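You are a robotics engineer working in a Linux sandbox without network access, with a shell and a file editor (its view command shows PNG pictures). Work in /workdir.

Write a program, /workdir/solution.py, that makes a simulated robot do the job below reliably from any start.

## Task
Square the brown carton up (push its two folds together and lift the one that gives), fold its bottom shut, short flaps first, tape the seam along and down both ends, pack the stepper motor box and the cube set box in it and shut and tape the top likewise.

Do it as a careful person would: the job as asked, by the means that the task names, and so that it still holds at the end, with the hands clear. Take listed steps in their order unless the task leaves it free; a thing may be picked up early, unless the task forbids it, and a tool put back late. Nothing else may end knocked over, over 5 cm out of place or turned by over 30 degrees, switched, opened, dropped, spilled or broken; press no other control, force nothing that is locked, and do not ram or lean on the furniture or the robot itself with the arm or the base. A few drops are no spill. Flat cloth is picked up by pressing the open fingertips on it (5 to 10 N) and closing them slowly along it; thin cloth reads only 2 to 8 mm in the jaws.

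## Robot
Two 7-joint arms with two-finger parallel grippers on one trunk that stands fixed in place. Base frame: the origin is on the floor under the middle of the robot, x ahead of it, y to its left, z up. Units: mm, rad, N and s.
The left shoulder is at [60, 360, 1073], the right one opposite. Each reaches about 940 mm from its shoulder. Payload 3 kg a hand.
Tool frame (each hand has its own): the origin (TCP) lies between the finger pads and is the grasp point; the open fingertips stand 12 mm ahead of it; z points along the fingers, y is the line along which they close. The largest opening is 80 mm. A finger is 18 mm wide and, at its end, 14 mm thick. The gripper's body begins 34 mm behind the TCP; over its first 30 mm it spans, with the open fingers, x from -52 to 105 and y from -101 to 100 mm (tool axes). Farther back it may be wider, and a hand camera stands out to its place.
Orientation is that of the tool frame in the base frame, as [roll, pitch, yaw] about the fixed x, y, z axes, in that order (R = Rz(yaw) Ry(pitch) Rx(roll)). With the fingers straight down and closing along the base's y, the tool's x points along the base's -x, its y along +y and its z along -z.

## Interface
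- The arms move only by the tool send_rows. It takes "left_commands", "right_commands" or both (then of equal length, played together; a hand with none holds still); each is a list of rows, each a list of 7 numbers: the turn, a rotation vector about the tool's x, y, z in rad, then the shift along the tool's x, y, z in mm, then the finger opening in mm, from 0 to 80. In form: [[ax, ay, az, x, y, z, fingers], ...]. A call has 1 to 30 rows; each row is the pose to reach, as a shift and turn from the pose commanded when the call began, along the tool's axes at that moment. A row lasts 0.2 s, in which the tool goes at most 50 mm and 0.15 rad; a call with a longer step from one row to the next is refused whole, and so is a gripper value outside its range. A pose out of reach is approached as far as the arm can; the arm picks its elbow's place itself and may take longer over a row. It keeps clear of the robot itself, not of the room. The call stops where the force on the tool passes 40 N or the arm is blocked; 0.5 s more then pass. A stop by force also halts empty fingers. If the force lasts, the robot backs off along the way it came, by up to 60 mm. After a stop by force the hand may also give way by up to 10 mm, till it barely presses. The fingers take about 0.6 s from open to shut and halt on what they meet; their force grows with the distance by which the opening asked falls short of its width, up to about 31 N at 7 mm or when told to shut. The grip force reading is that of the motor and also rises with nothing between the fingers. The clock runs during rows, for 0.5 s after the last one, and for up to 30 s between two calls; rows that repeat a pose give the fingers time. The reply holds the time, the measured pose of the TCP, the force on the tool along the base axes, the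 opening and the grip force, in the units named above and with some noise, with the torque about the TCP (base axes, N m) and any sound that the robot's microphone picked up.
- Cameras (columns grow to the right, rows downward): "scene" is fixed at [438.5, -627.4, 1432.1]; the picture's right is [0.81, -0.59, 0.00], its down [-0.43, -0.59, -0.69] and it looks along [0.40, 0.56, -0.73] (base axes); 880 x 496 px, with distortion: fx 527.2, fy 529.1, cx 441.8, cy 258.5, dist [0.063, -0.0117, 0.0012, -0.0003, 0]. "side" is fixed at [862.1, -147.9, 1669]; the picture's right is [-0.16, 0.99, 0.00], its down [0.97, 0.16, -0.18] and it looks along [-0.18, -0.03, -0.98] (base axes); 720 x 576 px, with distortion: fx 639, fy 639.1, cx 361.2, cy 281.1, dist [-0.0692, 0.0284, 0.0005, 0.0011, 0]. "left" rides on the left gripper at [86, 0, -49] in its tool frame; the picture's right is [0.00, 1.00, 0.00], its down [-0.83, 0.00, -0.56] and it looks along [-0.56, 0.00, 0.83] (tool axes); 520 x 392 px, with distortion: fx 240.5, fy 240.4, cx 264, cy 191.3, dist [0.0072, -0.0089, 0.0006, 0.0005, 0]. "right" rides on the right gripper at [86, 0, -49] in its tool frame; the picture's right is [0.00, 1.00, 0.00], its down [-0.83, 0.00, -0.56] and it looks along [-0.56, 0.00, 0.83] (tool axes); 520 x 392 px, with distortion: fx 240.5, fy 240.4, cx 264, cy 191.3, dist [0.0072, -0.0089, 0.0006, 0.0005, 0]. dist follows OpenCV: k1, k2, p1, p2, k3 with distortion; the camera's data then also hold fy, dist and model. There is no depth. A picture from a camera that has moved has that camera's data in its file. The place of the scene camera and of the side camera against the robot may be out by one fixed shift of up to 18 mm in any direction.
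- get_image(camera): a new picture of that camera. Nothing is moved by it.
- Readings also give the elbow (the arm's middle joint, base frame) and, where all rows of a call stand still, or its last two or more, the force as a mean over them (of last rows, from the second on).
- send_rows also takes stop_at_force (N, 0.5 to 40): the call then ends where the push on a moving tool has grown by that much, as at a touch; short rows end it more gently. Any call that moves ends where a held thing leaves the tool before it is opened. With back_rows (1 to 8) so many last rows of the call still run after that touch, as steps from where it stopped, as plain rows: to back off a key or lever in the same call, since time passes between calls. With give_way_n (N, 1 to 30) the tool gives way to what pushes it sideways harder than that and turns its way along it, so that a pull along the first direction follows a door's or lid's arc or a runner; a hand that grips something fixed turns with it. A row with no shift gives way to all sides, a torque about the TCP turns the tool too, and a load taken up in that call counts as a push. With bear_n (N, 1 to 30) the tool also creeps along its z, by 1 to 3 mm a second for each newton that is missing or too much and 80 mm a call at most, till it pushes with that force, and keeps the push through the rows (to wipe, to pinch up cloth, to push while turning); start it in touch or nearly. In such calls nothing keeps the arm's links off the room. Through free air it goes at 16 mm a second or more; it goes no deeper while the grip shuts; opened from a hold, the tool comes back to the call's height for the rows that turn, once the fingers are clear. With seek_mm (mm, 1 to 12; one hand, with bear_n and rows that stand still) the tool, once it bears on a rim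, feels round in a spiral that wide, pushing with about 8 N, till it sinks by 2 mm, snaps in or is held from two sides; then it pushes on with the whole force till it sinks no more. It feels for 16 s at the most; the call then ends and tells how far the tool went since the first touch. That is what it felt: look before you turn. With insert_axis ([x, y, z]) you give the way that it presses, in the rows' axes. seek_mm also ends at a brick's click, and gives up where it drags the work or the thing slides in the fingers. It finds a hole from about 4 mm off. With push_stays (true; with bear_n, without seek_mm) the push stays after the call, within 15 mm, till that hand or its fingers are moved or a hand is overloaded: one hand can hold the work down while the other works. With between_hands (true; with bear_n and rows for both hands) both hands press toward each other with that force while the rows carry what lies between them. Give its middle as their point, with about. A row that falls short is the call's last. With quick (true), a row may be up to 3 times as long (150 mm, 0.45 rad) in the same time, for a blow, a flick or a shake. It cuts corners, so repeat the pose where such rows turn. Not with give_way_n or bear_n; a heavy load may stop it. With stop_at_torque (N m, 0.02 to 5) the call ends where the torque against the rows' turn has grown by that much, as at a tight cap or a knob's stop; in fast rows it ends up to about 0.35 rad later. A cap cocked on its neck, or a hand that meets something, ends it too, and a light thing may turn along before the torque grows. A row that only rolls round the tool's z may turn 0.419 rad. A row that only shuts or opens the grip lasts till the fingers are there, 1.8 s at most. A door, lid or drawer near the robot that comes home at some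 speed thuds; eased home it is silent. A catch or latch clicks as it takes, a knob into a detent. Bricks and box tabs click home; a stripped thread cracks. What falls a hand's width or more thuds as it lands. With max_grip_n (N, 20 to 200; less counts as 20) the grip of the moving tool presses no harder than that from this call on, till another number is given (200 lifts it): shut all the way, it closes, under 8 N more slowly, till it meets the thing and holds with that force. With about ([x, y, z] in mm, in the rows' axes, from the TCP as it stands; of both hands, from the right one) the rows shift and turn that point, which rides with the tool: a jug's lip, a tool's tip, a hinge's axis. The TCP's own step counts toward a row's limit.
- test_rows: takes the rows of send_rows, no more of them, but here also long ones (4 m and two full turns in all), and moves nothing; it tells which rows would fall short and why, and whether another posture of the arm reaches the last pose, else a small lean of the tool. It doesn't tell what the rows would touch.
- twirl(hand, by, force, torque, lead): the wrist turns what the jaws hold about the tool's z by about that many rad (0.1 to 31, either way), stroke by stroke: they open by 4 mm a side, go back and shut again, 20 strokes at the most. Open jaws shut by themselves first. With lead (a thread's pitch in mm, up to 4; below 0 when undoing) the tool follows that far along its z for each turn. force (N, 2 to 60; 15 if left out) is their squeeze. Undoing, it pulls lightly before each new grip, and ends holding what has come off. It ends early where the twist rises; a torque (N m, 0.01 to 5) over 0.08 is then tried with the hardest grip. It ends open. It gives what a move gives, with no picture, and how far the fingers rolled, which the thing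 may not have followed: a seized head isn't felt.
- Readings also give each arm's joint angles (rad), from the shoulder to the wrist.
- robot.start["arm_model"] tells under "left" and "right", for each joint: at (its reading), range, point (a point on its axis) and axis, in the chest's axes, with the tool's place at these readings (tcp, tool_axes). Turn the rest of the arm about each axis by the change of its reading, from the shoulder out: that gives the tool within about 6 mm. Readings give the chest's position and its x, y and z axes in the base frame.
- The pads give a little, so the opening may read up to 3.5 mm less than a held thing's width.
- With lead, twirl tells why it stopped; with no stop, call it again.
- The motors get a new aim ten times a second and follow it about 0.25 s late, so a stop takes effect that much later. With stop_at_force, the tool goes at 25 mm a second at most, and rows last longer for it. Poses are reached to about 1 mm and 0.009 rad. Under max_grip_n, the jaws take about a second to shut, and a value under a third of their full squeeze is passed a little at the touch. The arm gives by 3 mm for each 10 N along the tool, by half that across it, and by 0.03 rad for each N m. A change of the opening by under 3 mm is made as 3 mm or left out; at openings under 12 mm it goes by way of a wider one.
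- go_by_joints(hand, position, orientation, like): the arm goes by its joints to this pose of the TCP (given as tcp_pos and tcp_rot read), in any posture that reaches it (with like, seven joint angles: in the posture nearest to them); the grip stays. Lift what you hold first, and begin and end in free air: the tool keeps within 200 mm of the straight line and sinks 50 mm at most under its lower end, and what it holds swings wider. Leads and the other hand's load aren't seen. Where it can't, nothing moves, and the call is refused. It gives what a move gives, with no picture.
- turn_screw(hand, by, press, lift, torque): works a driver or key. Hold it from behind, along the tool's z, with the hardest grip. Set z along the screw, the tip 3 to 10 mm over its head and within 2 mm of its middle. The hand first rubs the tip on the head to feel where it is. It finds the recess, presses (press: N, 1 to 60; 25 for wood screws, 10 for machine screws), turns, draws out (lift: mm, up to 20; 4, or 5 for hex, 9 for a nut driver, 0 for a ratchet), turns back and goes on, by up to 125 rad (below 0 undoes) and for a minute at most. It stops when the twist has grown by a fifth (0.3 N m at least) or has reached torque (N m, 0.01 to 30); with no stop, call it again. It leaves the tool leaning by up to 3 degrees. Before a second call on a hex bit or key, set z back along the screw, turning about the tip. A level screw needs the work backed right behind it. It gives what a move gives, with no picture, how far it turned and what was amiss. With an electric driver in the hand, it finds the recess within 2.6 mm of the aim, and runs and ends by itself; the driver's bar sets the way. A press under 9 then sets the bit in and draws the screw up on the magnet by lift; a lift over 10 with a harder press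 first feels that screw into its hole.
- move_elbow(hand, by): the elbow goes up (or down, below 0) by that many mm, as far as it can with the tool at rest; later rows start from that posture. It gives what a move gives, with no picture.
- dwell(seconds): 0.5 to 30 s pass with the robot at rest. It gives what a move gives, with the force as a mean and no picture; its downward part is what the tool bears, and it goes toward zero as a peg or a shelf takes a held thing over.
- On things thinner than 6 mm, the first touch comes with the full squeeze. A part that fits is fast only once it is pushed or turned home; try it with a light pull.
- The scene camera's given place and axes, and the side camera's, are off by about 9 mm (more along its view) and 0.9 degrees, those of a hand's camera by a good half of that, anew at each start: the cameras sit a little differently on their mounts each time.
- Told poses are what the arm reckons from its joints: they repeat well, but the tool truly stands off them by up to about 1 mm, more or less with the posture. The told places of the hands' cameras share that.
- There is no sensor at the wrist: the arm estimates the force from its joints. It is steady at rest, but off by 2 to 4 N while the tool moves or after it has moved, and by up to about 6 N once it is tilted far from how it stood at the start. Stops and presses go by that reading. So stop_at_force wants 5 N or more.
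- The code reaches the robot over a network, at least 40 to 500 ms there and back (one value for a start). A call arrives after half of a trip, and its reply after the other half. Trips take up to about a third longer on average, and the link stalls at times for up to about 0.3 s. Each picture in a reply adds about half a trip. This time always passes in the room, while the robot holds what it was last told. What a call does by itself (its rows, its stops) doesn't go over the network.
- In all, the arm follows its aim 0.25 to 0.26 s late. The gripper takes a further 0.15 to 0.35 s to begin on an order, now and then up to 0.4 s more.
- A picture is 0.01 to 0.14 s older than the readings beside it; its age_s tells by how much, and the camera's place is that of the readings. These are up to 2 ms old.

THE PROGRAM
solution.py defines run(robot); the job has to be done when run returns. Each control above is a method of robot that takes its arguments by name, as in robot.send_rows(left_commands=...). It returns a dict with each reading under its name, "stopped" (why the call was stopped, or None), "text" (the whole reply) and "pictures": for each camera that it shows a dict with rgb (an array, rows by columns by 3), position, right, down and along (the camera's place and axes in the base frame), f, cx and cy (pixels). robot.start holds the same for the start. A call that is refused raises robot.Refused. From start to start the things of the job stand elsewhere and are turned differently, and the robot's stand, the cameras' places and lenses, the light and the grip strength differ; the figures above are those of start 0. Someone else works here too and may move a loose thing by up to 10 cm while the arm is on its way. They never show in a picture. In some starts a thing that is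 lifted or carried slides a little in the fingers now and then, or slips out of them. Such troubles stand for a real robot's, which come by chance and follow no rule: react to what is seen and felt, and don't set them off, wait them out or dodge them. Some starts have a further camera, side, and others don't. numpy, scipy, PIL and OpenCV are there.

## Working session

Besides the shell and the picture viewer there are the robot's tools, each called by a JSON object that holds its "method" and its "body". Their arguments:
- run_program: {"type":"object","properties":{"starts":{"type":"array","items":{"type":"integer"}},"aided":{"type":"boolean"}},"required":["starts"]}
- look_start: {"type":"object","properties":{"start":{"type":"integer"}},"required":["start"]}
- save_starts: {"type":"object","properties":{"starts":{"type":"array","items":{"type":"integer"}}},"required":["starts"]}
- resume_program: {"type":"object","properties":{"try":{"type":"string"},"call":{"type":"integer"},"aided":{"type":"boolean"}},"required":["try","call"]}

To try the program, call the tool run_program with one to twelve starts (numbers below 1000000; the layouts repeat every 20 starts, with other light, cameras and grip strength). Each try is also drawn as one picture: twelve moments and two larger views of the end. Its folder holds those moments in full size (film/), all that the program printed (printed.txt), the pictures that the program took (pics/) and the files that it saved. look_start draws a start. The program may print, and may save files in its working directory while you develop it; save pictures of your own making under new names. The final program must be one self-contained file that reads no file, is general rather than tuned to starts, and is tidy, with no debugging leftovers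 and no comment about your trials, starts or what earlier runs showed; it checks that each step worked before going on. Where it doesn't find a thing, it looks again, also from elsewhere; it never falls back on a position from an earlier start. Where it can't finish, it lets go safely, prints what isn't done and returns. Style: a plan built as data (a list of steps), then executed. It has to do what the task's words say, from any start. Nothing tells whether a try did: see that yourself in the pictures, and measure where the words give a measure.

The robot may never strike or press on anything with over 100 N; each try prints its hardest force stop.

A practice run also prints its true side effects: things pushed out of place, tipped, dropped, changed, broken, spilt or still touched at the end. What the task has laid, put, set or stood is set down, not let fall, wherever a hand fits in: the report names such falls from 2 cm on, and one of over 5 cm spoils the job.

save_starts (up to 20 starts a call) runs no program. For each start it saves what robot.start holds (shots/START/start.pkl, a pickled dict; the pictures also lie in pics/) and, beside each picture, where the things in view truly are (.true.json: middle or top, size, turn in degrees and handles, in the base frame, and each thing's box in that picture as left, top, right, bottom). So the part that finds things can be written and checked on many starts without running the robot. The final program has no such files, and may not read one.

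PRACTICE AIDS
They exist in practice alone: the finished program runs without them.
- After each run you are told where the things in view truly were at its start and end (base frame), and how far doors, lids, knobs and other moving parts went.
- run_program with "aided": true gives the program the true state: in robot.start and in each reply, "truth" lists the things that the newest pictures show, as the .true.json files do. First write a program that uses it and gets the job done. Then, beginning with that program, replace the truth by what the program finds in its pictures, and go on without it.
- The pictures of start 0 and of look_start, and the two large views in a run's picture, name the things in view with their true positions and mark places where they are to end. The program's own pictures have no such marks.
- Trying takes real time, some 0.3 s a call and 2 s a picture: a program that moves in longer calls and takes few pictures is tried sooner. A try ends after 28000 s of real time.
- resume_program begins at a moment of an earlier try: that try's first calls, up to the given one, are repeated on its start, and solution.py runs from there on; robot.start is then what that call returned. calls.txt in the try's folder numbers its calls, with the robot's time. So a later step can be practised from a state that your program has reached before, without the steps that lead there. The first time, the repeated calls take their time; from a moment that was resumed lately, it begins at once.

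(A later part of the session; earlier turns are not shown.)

```bash
cd /workdir && ls && wc -l fin/*.py && cat fin/i_gun.py
```

```text
b.py
crop.py
dev
dry.py
exp
fin
fin_old
fin_v2
fin_v3
fin_v3b
fin_v4
good_v1.py
lg.sh
loc.py
mk.sh
mkst.py
mont.py
pics
runs
shots
solution.py
src
start0
tmp
vis.py
   95 fin/a_head.py
  147 fin/b_models.py
  411 fin/c_vision.py
  115 fin/d_arms.py
  160 fin/e_job.py
  183 fin/f_boxes.py
  170 fin/g_carton.py
   99 fin/h_flaps.py
  142 fin/i_gun.py
  151 fin/j_tape.py
   76 fin/k_plan.py
 1749 total
# ---------------------------------------------------------------- the tape gun

GUN_GRIP = pose([-46, -17, 0], leaning(-X, 10))     # in the gun's frame


def gun_gap(a, b, part=GUN_BODY[2]):
    return np.linalg.norm(carry(a, part) - carry(b, part), axis=1).max()


def back_from(T, distance):
    return T @ pose(-distance * Z)


def gun_over_bench(job, T, grip, gap):
    """The pose T, to which the gun is fixed by this grip, raised or lowered till the gun is so far over the bench."""
    return moved(T, Z * (job.bench + gap - gun_bottom(T @ np.linalg.inv(grip))))


def grip_gun(job, grip):
    """Take the gun by its handle, at a tool pose that is given in its frame."""
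    arms = job.arms
    job.travel(right=back_from(job.gun @ grip, 110), grips={'right': 60})
    seen, worth = refit_gun(job.gun, [job.view('right')] + ([] if lies_flat(job.gun) else job.views))
    if worth < 0.4 or gun_gap(seen, job.gun, GUN_BODY[0]) > 20:
        raise Trouble('the tape gun is not where it was')
    job.gun = seen
    arms.move(right=back_from(seen @ grip, 45))
    if arms.move(right=seen @ grip, step=5, touch=12):
        raise Trouble('the fingers met something over the tape gun')
    arms.jaws(right=0)
    if abs(arms.opening('right') - (34 if on_edge(seen) else 21)) > 3.5:
        raise Trouble("the grip on the gun's handle is bad")
    if job.gun_home is None:
        job.gun_home = seen


def release_gun(job, place, T):
    """Lower the hand the last bit, to T, and leave the gun at this place."""
    job.arms.move(right=moved(T, 0.5 * Z), step=3, settle=3)
    job.arms.jaws(right=60)
    job.gun, job.gun_hold = place, None
    job.arms.move(right=back_from(T, 110))


def shift_gun(job, goal):
    """Take the gun from above and let it go at this pose; tell whether the hand could."""
    gun = job.gun
    down = -unit(gun[2, :3] * ([1, 1, 0] if on_edge(gun) else Z))
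    around = [job.bench_block()] + job.carton.parts()
    for x, (side, lean) in itertools.product((-62, -95, -134), ((-1, 10), (1, 0), (1, -20), (-1, 28), (-1, -15))):
        grip = pose([x, -17, 0], facing(down, side * X) @ turn(Y, -lean))
        start, end = gun @ grip, goal @ grip
        way = [gun_over_bench(job, T, grip, 15) for T in [start] + line('right', start, end, 4)]
        way[0] = moved(start, max(way[0][2, 3] - start[2, 3], 15) * Z)
        if (clearance(placed(start, hand_shape(60)), around + placed(gun, GUN_BODY)) > 2
                and clearance(placed(end, hand_shape(60)), around) > 2
                and job.arms.reaches(right=job.over('right', back_from(start, 110)) + [start] + way + [end])):
            grip_gun(job, grip)
            job.arms.move(right=[job.arms.aim['right'] @ np.linalg.inv(start) @ way[0]] + way[1:], step=20, spin=6)
            release_gun(job, goal, end)
            return True
    return False


def tip_gun(job):
    """Lean a gun that stands on edge over till it comes down flat, on its plate if possible."""
    edge, slope = np.sign(job.gun[2, 1]), max(-np.degrees(np.arcsin(job.gun[2, 0])), 12)
    place = pose([job.near_edge + 140, job.carton.y - 370, 0], turn(Z, yaw_of(job.gun[:, 0])))
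    tipped = [place @ pose([0, 0, 0], turn(X, lean * edge) @ turn(Y, slope) @ turn(X, 90 * edge)) for lean in (-50, 50)]
    return any(shift_gun(job, gun_over_bench(job, goal, np.eye(4), 0)) for goal in tipped)


def draw_gun(job, toward):
    """Press on the roll or the handle of a gun that no grip suits, and slide it a little toward a place."""
    level = abs(job.gun[2, 2])
    inward = heading(yaw_of(SHOULDER['right'] - job.gun[:3, 3]))
    roll = carry(job.gun, [35, 7, 0]) + Z / max(level / 26, np.sqrt(max(1 - level ** 2, 0)) / 55)
    tops = roll + 35 * lies_flat(job.gun) * inward, carry(job.gun, [-100, -17, 0]) + 8 * Z
    for top, lean in itertools.product(tops, (0, 16, 30, 45)):
        start = fingertip(top - 7 * Z, leaning(inward, lean), 1)
        way = [moved(start, 47 * Z), start, moved(start, 80 * heading(yaw_of(toward - top)))]
        arm = placed(start, hand_shape(30) + [CORNERS * 58 + [88, 0, -210]])
        if clearance(arm, job.carton.parts()) > 0 and job.arms.reaches(right=job.over('right', way[0]) + way[1:]):
            job.travel(right=way[0], grips={'right': 30})
            job.arms.move(right=way[1], step=5, settle=2)
            job.arms.move(right=way[2], step=10, settle=2)
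            return
    raise Trouble('the right hand cannot get at the tape gun')


def flip_gun(job):
    """Turn the gun end over end: lift the end of its handle, stand it on its nose and lay it down the other way.

    The hand makes part of that turn; for the rest the handle pivots in the jaws."""
    yaw = yaw_of(job.gun[:, 0])
    forward, length = heading(yaw), 288
    start = pose(carry(job.gun, [-134, -17, 0]), leaning(forward, -45))
    nose = np.r_[start[:2, 3], job.gun[2, 3]]
    down = [pose(nose + length * (s * Z + c * forward), leaning(forward, lean))
            for slope, lean in ((70, 65), (55, 62), (40, 55), (25, 42), (12, 30), (3, 22), (0, 22))
            for s, c in [sin_cos(slope)]]
    up = [moved(start, 300 * Z), moved(down[0], 35 * Z)]
    if not job.arms.reaches(right=job.over('right', start) + up + down):
        raise Trouble('the right hand cannot turn the tape gun over')
    grip_gun(job, np.linalg.inv(job.gun) @ start)
    job.arms.move(right=up, step=20, spin=6)
    job.arms.move(right=down[:-1], step=10, spin=4)
    release_gun(job, lying_gun(*job.gun[:2, 3], yaw + 180, job.bench, True), down[-1])


def bring_gun(job, goal):
    """See to it that the gun lies at this place, however it lies now."""
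    overturned = lying_gun(job.near_edge + 100, job.carton.y - 445, -90, job.bench, False)
    for _ in range(9):
        if gun_gap(job.gun, goal) < 20:
            return
        job.rest(*HANDS)
        if gun_gap(job.gun, overturned) < 20:
            flip_gun(job)
        elif not (tip_gun(job) if on_edge(job.gun) else shift_gun(job, goal if job.gun[2, 2] > 0 else overturned)):
            draw_gun(job, overturned[:3, 3])
        job.see_gun()
    raise Trouble('the tape gun does not stay where it is put')


def ready_gun(job):
    """See that the gun lies where it belongs, or as near to that as the hand can lift it."""
    gun = job.see_gun()
    home = gun if job.gun_home is None else job.gun_home
    for nearer in range(0, 150, 25):
        place = moved(home, nearer * heading(yaw_of(SHOULDER['right'] - home[:3, 3])))
        if job.reaches(right=place @ GUN_GRIP):
            return bring_gun(job, place)
    raise Trouble('the tape gun lies out of reach')


def return_gun(job):
    job.see_gun()
    bring_gun(job, job.gun_home)
    job.gun_home = None
```

```bash
cd /workdir && cat dev/inject2.py && cat dev/ed.py
```

```text
# practice only: open the jaws again and again on the gun's way, to exercise the recovery
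_INJ = {'n': 0}
def take_gun(job):
    if 'rng' not in _INJ: _INJ['rng'] = np.random.default_rng(int(job.gun[0, 3] + job.gun[1, 3] * 7) % 1000 + 2)
    rng = _INJ['rng']; _INJ['n'] += 1
    if _INJ['n'] > 5: job.rest(*HANDS); raise SystemExit
    grip_gun(job, GUN_GRIP)
    job.gun_hold, job.handle_taken = GUN_GRIP, held_handle(job.view('right'))
    way = gun_way(job) + [roller_at(job, END + 20, -TAIL, 0, -115)]
    k = rng.uniform(7.5, 10.7); i = int(k)
    mid = line('right', way[i - 1], way[i], 10)[int((k - i) * 10)]
    job.arms.move(right=way[:i] + [mid], step=25, spin=7)
    LOG('INJECT', round(k, 1))
    try: job.arms.jaws(right=40)
    except Trouble: pass
    job.gun_hold = None
    raise Trouble('injected drop %.1f' % k)
PLAN[8:10] = [replace(PLAN[8], tries=6), replace(PLAN[9], tries=9)]
def sub(f,a,b,n=1):
    f='/workdir/fin/'+f+'.py' if '/' not in f else f
    s=open(f).read(); assert a in s,(f,a); assert n==0 or s.count(a)==1,('many',f,a); open(f,'w').write(s.replace(a,b))
def fun(f,name,new):
    """replace a top-level function/class or a method by new text"""
    import re
    f='/workdir/fin/'+f+'.py'; s=open(f).read(); m=re.search(r'^( *)(def|class) '+name+r'\b',s,re.M); assert m,(f,name)
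    ind=len(m.group(1)); e=re.compile(r'\n+(?= {0,%d}\S)'%ind).search(s,s.index('\n',m.start()))
    end=e.start() if e else len(s.rstrip('\n'))
    open(f,'w').write(s[:m.start()]+new.strip('\n')+s[end:])
```

```bash
cd /workdir && cat fin/a_head.py fin/b_models.py fin/d_arms.py
```

```text
"""Square a flat carton, shut and tape its bottom, pack two boxes in it, shut and tape its top.

Things are found with the two hand cameras, by fitting their shapes to coloured outlines.
The job is the list PLAN at the end of the file. Lengths are in mm, angles in degrees.
"""
import itertools
from collections import Counter
from dataclasses import dataclass, replace

import cv2
import numpy as np
from scipy.optimize import least_squares
from scipy.spatial.transform import Rotation


class Trouble(Exception):
    """A step did not go as meant; it may be tried again."""


def attempt(name, act, *args):
    """Tell whether this went well, and print what went wrong if not."""
    try:
        act(*args)
    except Trouble as trouble:
        print(f'Trouble ({name}): {trouble}.')
        return False
    return True


# ---------------------------------------------------------------- geometry

X, Y, Z = np.eye(3)


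def unit(v):
    return np.asarray(v, float) / np.linalg.norm(v)


def sin_cos(angle):
    return np.sin(np.radians(angle)), np.cos(np.radians(angle))


def wrap(angle, period=360):
    return (angle + period / 2) % period - period / 2


def heading(yaw):
    s, c = sin_cos(yaw)
    return np.array([c, s, 0.0])


def yaw_of(v):
    return np.degrees(np.arctan2(v[1], v[0]))


def turn(axis, angle):
    return Rotation.from_rotvec(unit(axis) * np.radians(angle)).as_matrix()


def pose(position, rotation=np.eye(3)):
    T = np.eye(4)
    T[:3, :3], T[:3, 3] = rotation, position
    return T


def moved(T, by):
    return pose(T[:3, 3] + by, T[:3, :3])


def carry(T, points):
    return np.asarray(points) @ T[:3, :3].T + T[:3, 3]


def facing(z, x):
    """Axes with this z, and with their x as near to the given one as may be."""
    z = unit(z)
    y = unit(np.cross(z, x))
    return np.column_stack([np.cross(y, z), y, z])


def leaning(side, lean=0):
    """Fingers down with the camera on this side, and the wrist leant over to it."""
    s, c = sin_cos(lean)
    return facing(-Z * c - unit(side) * s, unit(side) * c - Z * s)


def fingertip(point, rotation, edge=0):
    """The tool pose that has the fingers' end at this point; edge 1 is their edge by the camera."""
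    return pose(point - rotation @ [9 * edge, 0, 12], rotation)


def flat_distance(a, b):
    return np.hypot(a[0] - b[0], a[1] - b[1])


# ---------------------------------------------------------------- shapes: lists of convex parts

LENGTH, WIDTH, BOARD, FLAP = 200.0, 140.0, 3.2, 70.5
LONG_HINGE, SHORT_HINGE = 45.7, 41.8        # from the middle of the walls to the flaps' creases
FLAT = 2.3                                  # the angle between the walls of the flat carton
STEPPER, CUBE = 'stepper motor box', 'cube set box'
BOX_SIZE = {STEPPER: (70.0, 50.0, 50.0), CUBE: (80.0, 55.0, 30.0)}
BOX_COLOUR = {STEPPER: 'blue', CUBE: 'green'}
ROLLER = np.array([141.5, -50.5, 0.0])      # in the gun's frame, whose x runs from handle to nose
HANDLE_WIDTH, HANDLE_HALF_HEIGHT = 20.5, 12.5
GUN_HEIGHT = 29.0                           # of that frame over the bench
CORNERS = np.array(list(itertools.product((-1.0, 1.0), repeat=3)))


def block(xs, ys, zs):
    return np.array(list(itertools.product(xs, ys, zs)), float)


def disc(x, y, z, radius):
    return np.array([[x, y, z] + radius * heading(yaw) for yaw in range(0, 360, 15)])


def placed(T, parts):
    return [carry(T, part) for part in parts]


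def lowest(parts):
    return np.vstack(parts)[:, 2].min()


def highest(parts):
    return np.vstack(parts)[:, 2].max()


@dataclass(frozen=True)
class Carton:
    """The carton at rest on the bench.

    Its frame lies at its middle, with x along the long walls and z toward the end that is worked on.
    Flaps are listed by their side (-y, +x, +y, -x); 0 is straight out and 90 is shut."""
    bench: float
    x: float
    y: float
    yaw: float
    wall: float = FLAT
    flaps: tuple = (0, 0, 0, 0)
    other_flaps: float = 0
    roll: float = 90
    pitch: float = 0

    def shape(self):
        s, c = sin_cos(self.wall)
        long, short = X * LENGTH / 2, np.array([c, s, 0]) * WIDTH / 2
        parts = []
        for i, (middle, along) in enumerate(((-short, long), (long, short), (short, -long), (-long, -short))):
            way = unit(along)
            out = np.array([way[1], -way[0], 0])
            middle, hinge = middle + out * BOARD / 2, (LONG_HINGE, SHORT_HINGE)[i % 2]
            parts.append(middle + CORNERS @ [along, out * BOARD / 2, Z * hinge])
            for end, angle in ((Z, self.flaps[i]), (-Z, self.other_flaps)):
                s, c = sin_cos(angle)
                reach = (end * c - out * s) * FLAP / 2
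                parts.append(middle + end * hinge + reach
                             + CORNERS @ [along - 3.5 * way, (out * c + end * s) * BOARD / 2, reach])
        return parts

    def axes(self):
        return Rotation.from_euler('xyz', [self.roll, self.pitch, self.yaw], degrees=True).as_matrix()

    def parts(self):
        parts = placed(pose([self.x, self.y, 0], self.axes()), self.shape())
        return [part + rise for rise in [Z * (self.bench - lowest(parts))] for part in parts]

    def frame(self):
        return pose(np.mean(self.parts()[::3], axis=(0, 1)), self.axes())

    def mouth(self):
        """The same frame, at the level of the long flaps' creases."""
        return self.frame() @ pose(Z * LONG_HINGE)


@dataclass(frozen=True)
class Box:
    """A box at rest on a level; its size is given as it stands, the longer side first."""
    level: float
    x: float
    y: float
    yaw: float
    size: tuple

    def frame(self):
        return pose([self.x, self.y, self.level], turn(Z, self.yaw))

    def parts(self):
        return placed(self.frame(), [(CORNERS + Z) * self.size / 2])


def lying_gun(x, y, yaw, bench, upright):
    """The gun's frame as it lies on its plate, or overturned on its roll and the end of its handle."""
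    return pose([x, y, bench + GUN_HEIGHT], turn(Z, yaw) @ (np.eye(3) if upright else turn(X, 180) @ turn(Y, 4)))


GUN_RED = {True: [block((-150.5, -24), (-26.5, -7), (-10.5, 15)), disc(36.2, 10, 25.3, 36.4)],     # when upright
           False: [block((-152, -47), (-28, -7.5), (-12, 10.5)), disc(36, 7, -25.7, 36.4)[2:11]]}
HANDLE_MIDDLE = np.array([-87.5, -17.5, 0.0])
GUN_HANDLE = HANDLE_MIDDLE + np.vstack([CORNERS * (63.5, 10, 13), CORNERS * (63.5, 7, 16)])
GUN_NOSE = np.vstack([disc(x, y, z, radius) for x, y, radius in ((35, 7.5, 55), (*ROLLER[:2], 12)) for z in (-28, 25)])
GUN_BODY = [block((-152, -24), (-28, -6), (-16, 16)),       # handle, roll and nose
            block((-20, 90), (-44, 62), (-29, 26)), block((70, 154), (-63, 10), (-29, 26))]


def lies_flat(gun):
    return abs(gun[2, 2]) > 0.995


def on_edge(gun):
    return abs(gun[2, 2]) < 0.55


def gun_bottom(gun):
    return lowest(placed(gun, [GUN_NOSE, GUN_HANDLE]))


def finger_shape(opening):
    return [block((-9, 9), (s * opening / 2, s * (opening / 2 + thick)), zs)
            for s in (-1, 1) for thick, zs in ((14, (-8, 12)), (19, (-20, -8)), (26, (-36, -20)))]


def hand_shape(opening):
    return finger_shape(opening) + [block((-24, 24), (-101, 101), (-100, -35)),
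                                    block((-52, -20), (-15, 15), (-85, -45)),
                                    block((20, 106), (-17, 17), (-85, -47))]


def clearance(parts, others):
    """A lower bound of the gap between two sets of blocks; below 0 where they overlap."""
    least = np.inf
    for a, b in itertools.product(parts, others):
        edges = [part[[4, 2, 1]] - part[0] for part in (a, b)]
        ways = np.vstack([*edges, np.cross(edges[0][:, None], edges[1][None]).reshape(-1, 3)])
        size = np.linalg.norm(ways, axis=1)
        ways = ways[size > 1e-6] / size[size > 1e-6, None]
        p, q = a @ ways.T, b @ ways.T
        least = min(least, np.maximum(p.min(0) - q.max(0), q.min(0) - p.max(0)).max())
    return least


# ---------------------------------------------------------------- moving

HANDS = ('left', 'right')
SIDE = {'left': 1, 'right': -1}
SHOULDER = {hand: np.array([60.0, 360.0 * SIDE[hand], 1073.0]) for hand in HANDS}
WRIST_MIDDLE = {'left': -65, 'right': 40}       # the middle of the yaws that each wrist can take
DOWN = leaning(-X)
REST = {hand: pose([500, 360 * SIDE[hand], 1080], DOWN) for hand in HANDS}
EASY_JOINTS = [0.0, -0.3, 0.0, 2.4, 0.0, 1.1, 0.0]


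def coordinates(hand, T):
    """A pose as position, tilt from straight down and yaw; a line in these never overwinds the wrist."""
    axis = np.cross(-Z, T[:3, 2])
    tilt = axis * np.arctan2(np.linalg.norm(axis), -T[2, 2]) / (np.linalg.norm(axis) + 1e-9)
    yaw = yaw_of(Rotation.from_rotvec(-tilt).apply(-T[:3, 0]))
    return np.r_[T[:3, 3], np.degrees(tilt), WRIST_MIDDLE[hand] + wrap(yaw - WRIST_MIDDLE[hand])]


def line(hand, start, end, count):
    """So many poses from just after start to end."""
    return [pose(c[:3], Rotation.from_rotvec(np.radians(c[3:6])).as_matrix() @ turn(Z, c[6]) @ DOWN)
            for c in np.linspace(coordinates(hand, start), coordinates(hand, end), count + 1)[1:]]


def within_arm(hand, T):
    """A first, rough test of reach."""
    return np.linalg.norm(T[:3, 3] - 210 * T[:3, 2] - SHOULDER[hand]) < 790


class Arms:
    """Both arms. A way is a pose or a list of poses; the hands pass those of their ways together."""

    def __init__(self, robot):
        self.robot, self.reply, self.sounds = robot, robot.start, []
        self.aim = {hand: self.at(hand) for hand in HANDS}
        self.grip = {hand: min(max(self.opening(hand), 0), 80) for hand in HANDS}

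    def at(self, hand):
        return pose(self.reply[hand + '_tcp_pos'],
                    Rotation.from_euler('xyz', self.reply[hand + '_tcp_rot']).as_matrix())

    def force(self, hand):
        return np.array(self.reply[hand + '_contact_force'])

    def opening(self, hand):
        return self.reply[hand + '_opening']

    def paths(self, ways, step, spin):
        """The ways cut into steps of at most so many mm and degrees."""
        ways = {hand: way if isinstance(way, list) else [way] for hand, way in ways.items()}
        paths = {hand: [self.aim[hand]] for hand in ways}
        for k in range(max(map(len, ways.values()))):
            legs = {hand: (paths[hand][-1], way[min(k, len(way) - 1)]) for hand, way in ways.items()}
            spans = [coordinates(hand, end) - coordinates(hand, start) for hand, (start, end) in legs.items()]
            count = max(max(np.linalg.norm(d[:3]) / step, (np.linalg.norm(d[3:6]) + abs(d[6])) / spin) for d in spans)
            for hand, leg in legs.items():
                paths[hand] += line(hand, *leg, int(np.ceil(count - 1e-3)))
        return {hand: path[1:] for hand, path in paths.items()}

    def commands(self, paths):
        rows = {}
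        for hand, path in paths.items():
            steps = [np.linalg.inv(self.aim[hand]) @ T for T in path]
            rows[hand + '_commands'] = [np.r_[Rotation.from_matrix(T[:3, :3]).as_rotvec(), T[:3, 3],
                                              self.grip[hand]].tolist() for T in steps]
        return rows

    def reaches(self, **ways):
        paths = {hand: path or [self.aim[hand]] for hand, path in self.paths(ways, 250, 45).items()}
        try:
            return self.robot.test_rows(**self.commands(paths))['text'].startswith('every row is in reach')
        except self.robot.Refused:
            return False

    def move(self, step=40, spin=8, settle=0, grips=None, touch=None, **ways):
        """Follow the ways. With touch (N), stop at such a push and tell whether there was one."""
        self.grip.update(grips or {})
        paths = self.paths(ways, step, spin)
        for hand, path in paths.items():
            path += (path or [self.aim[hand]])[-1:] * settle
        for first in range(0, max(map(len, paths.values())), 30):
            part = {hand: path[first:first + 30] for hand, path in paths.items()}
            self.hear(self.robot.send_rows(**self.commands(part), **({'stop_at_force': touch} if touch else {})))
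            stopped = self.reply['stopped'] or ('out of reach' in self.reply['text'] and 'a pose is out of reach')
            if stopped:
                self.aim.update({hand: self.at(hand) for hand in paths})
                if touch and 'as was asked' in stopped:
                    return True
                raise Trouble(stopped.split(';')[0])
            self.aim.update({hand: path[-1] for hand, path in part.items()})
        return False

    def hear(self, reply):
        self.reply = reply
        self.sounds += [word for text in reply['text'].split('\n') if text.startswith('heard')
                        for word in text.replace(',', ' ').split()[1:]]

    def jaws(self, **grips):
        self.move(settle=5, grips=grips, **{hand: self.aim[hand] for hand in grips})

    def wait(self, seconds):
        self.hear(self.robot.dwell(seconds=seconds))

    def ease(self, hand, T):
        """Take an easy posture at this pose, which also makes the aim exact again."""
        try:
            self.hear(self.robot.go_by_joints(
                hand=hand, position=T[:3, 3].tolist(), like=EASY_JOINTS,
                orientation=Rotation.from_matrix(T[:3, :3]).as_euler('xyz').tolist()))
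        except self.robot.Refused:
            return
        self.aim[hand] = self.at(hand) if self.reply['stopped'] else T
```

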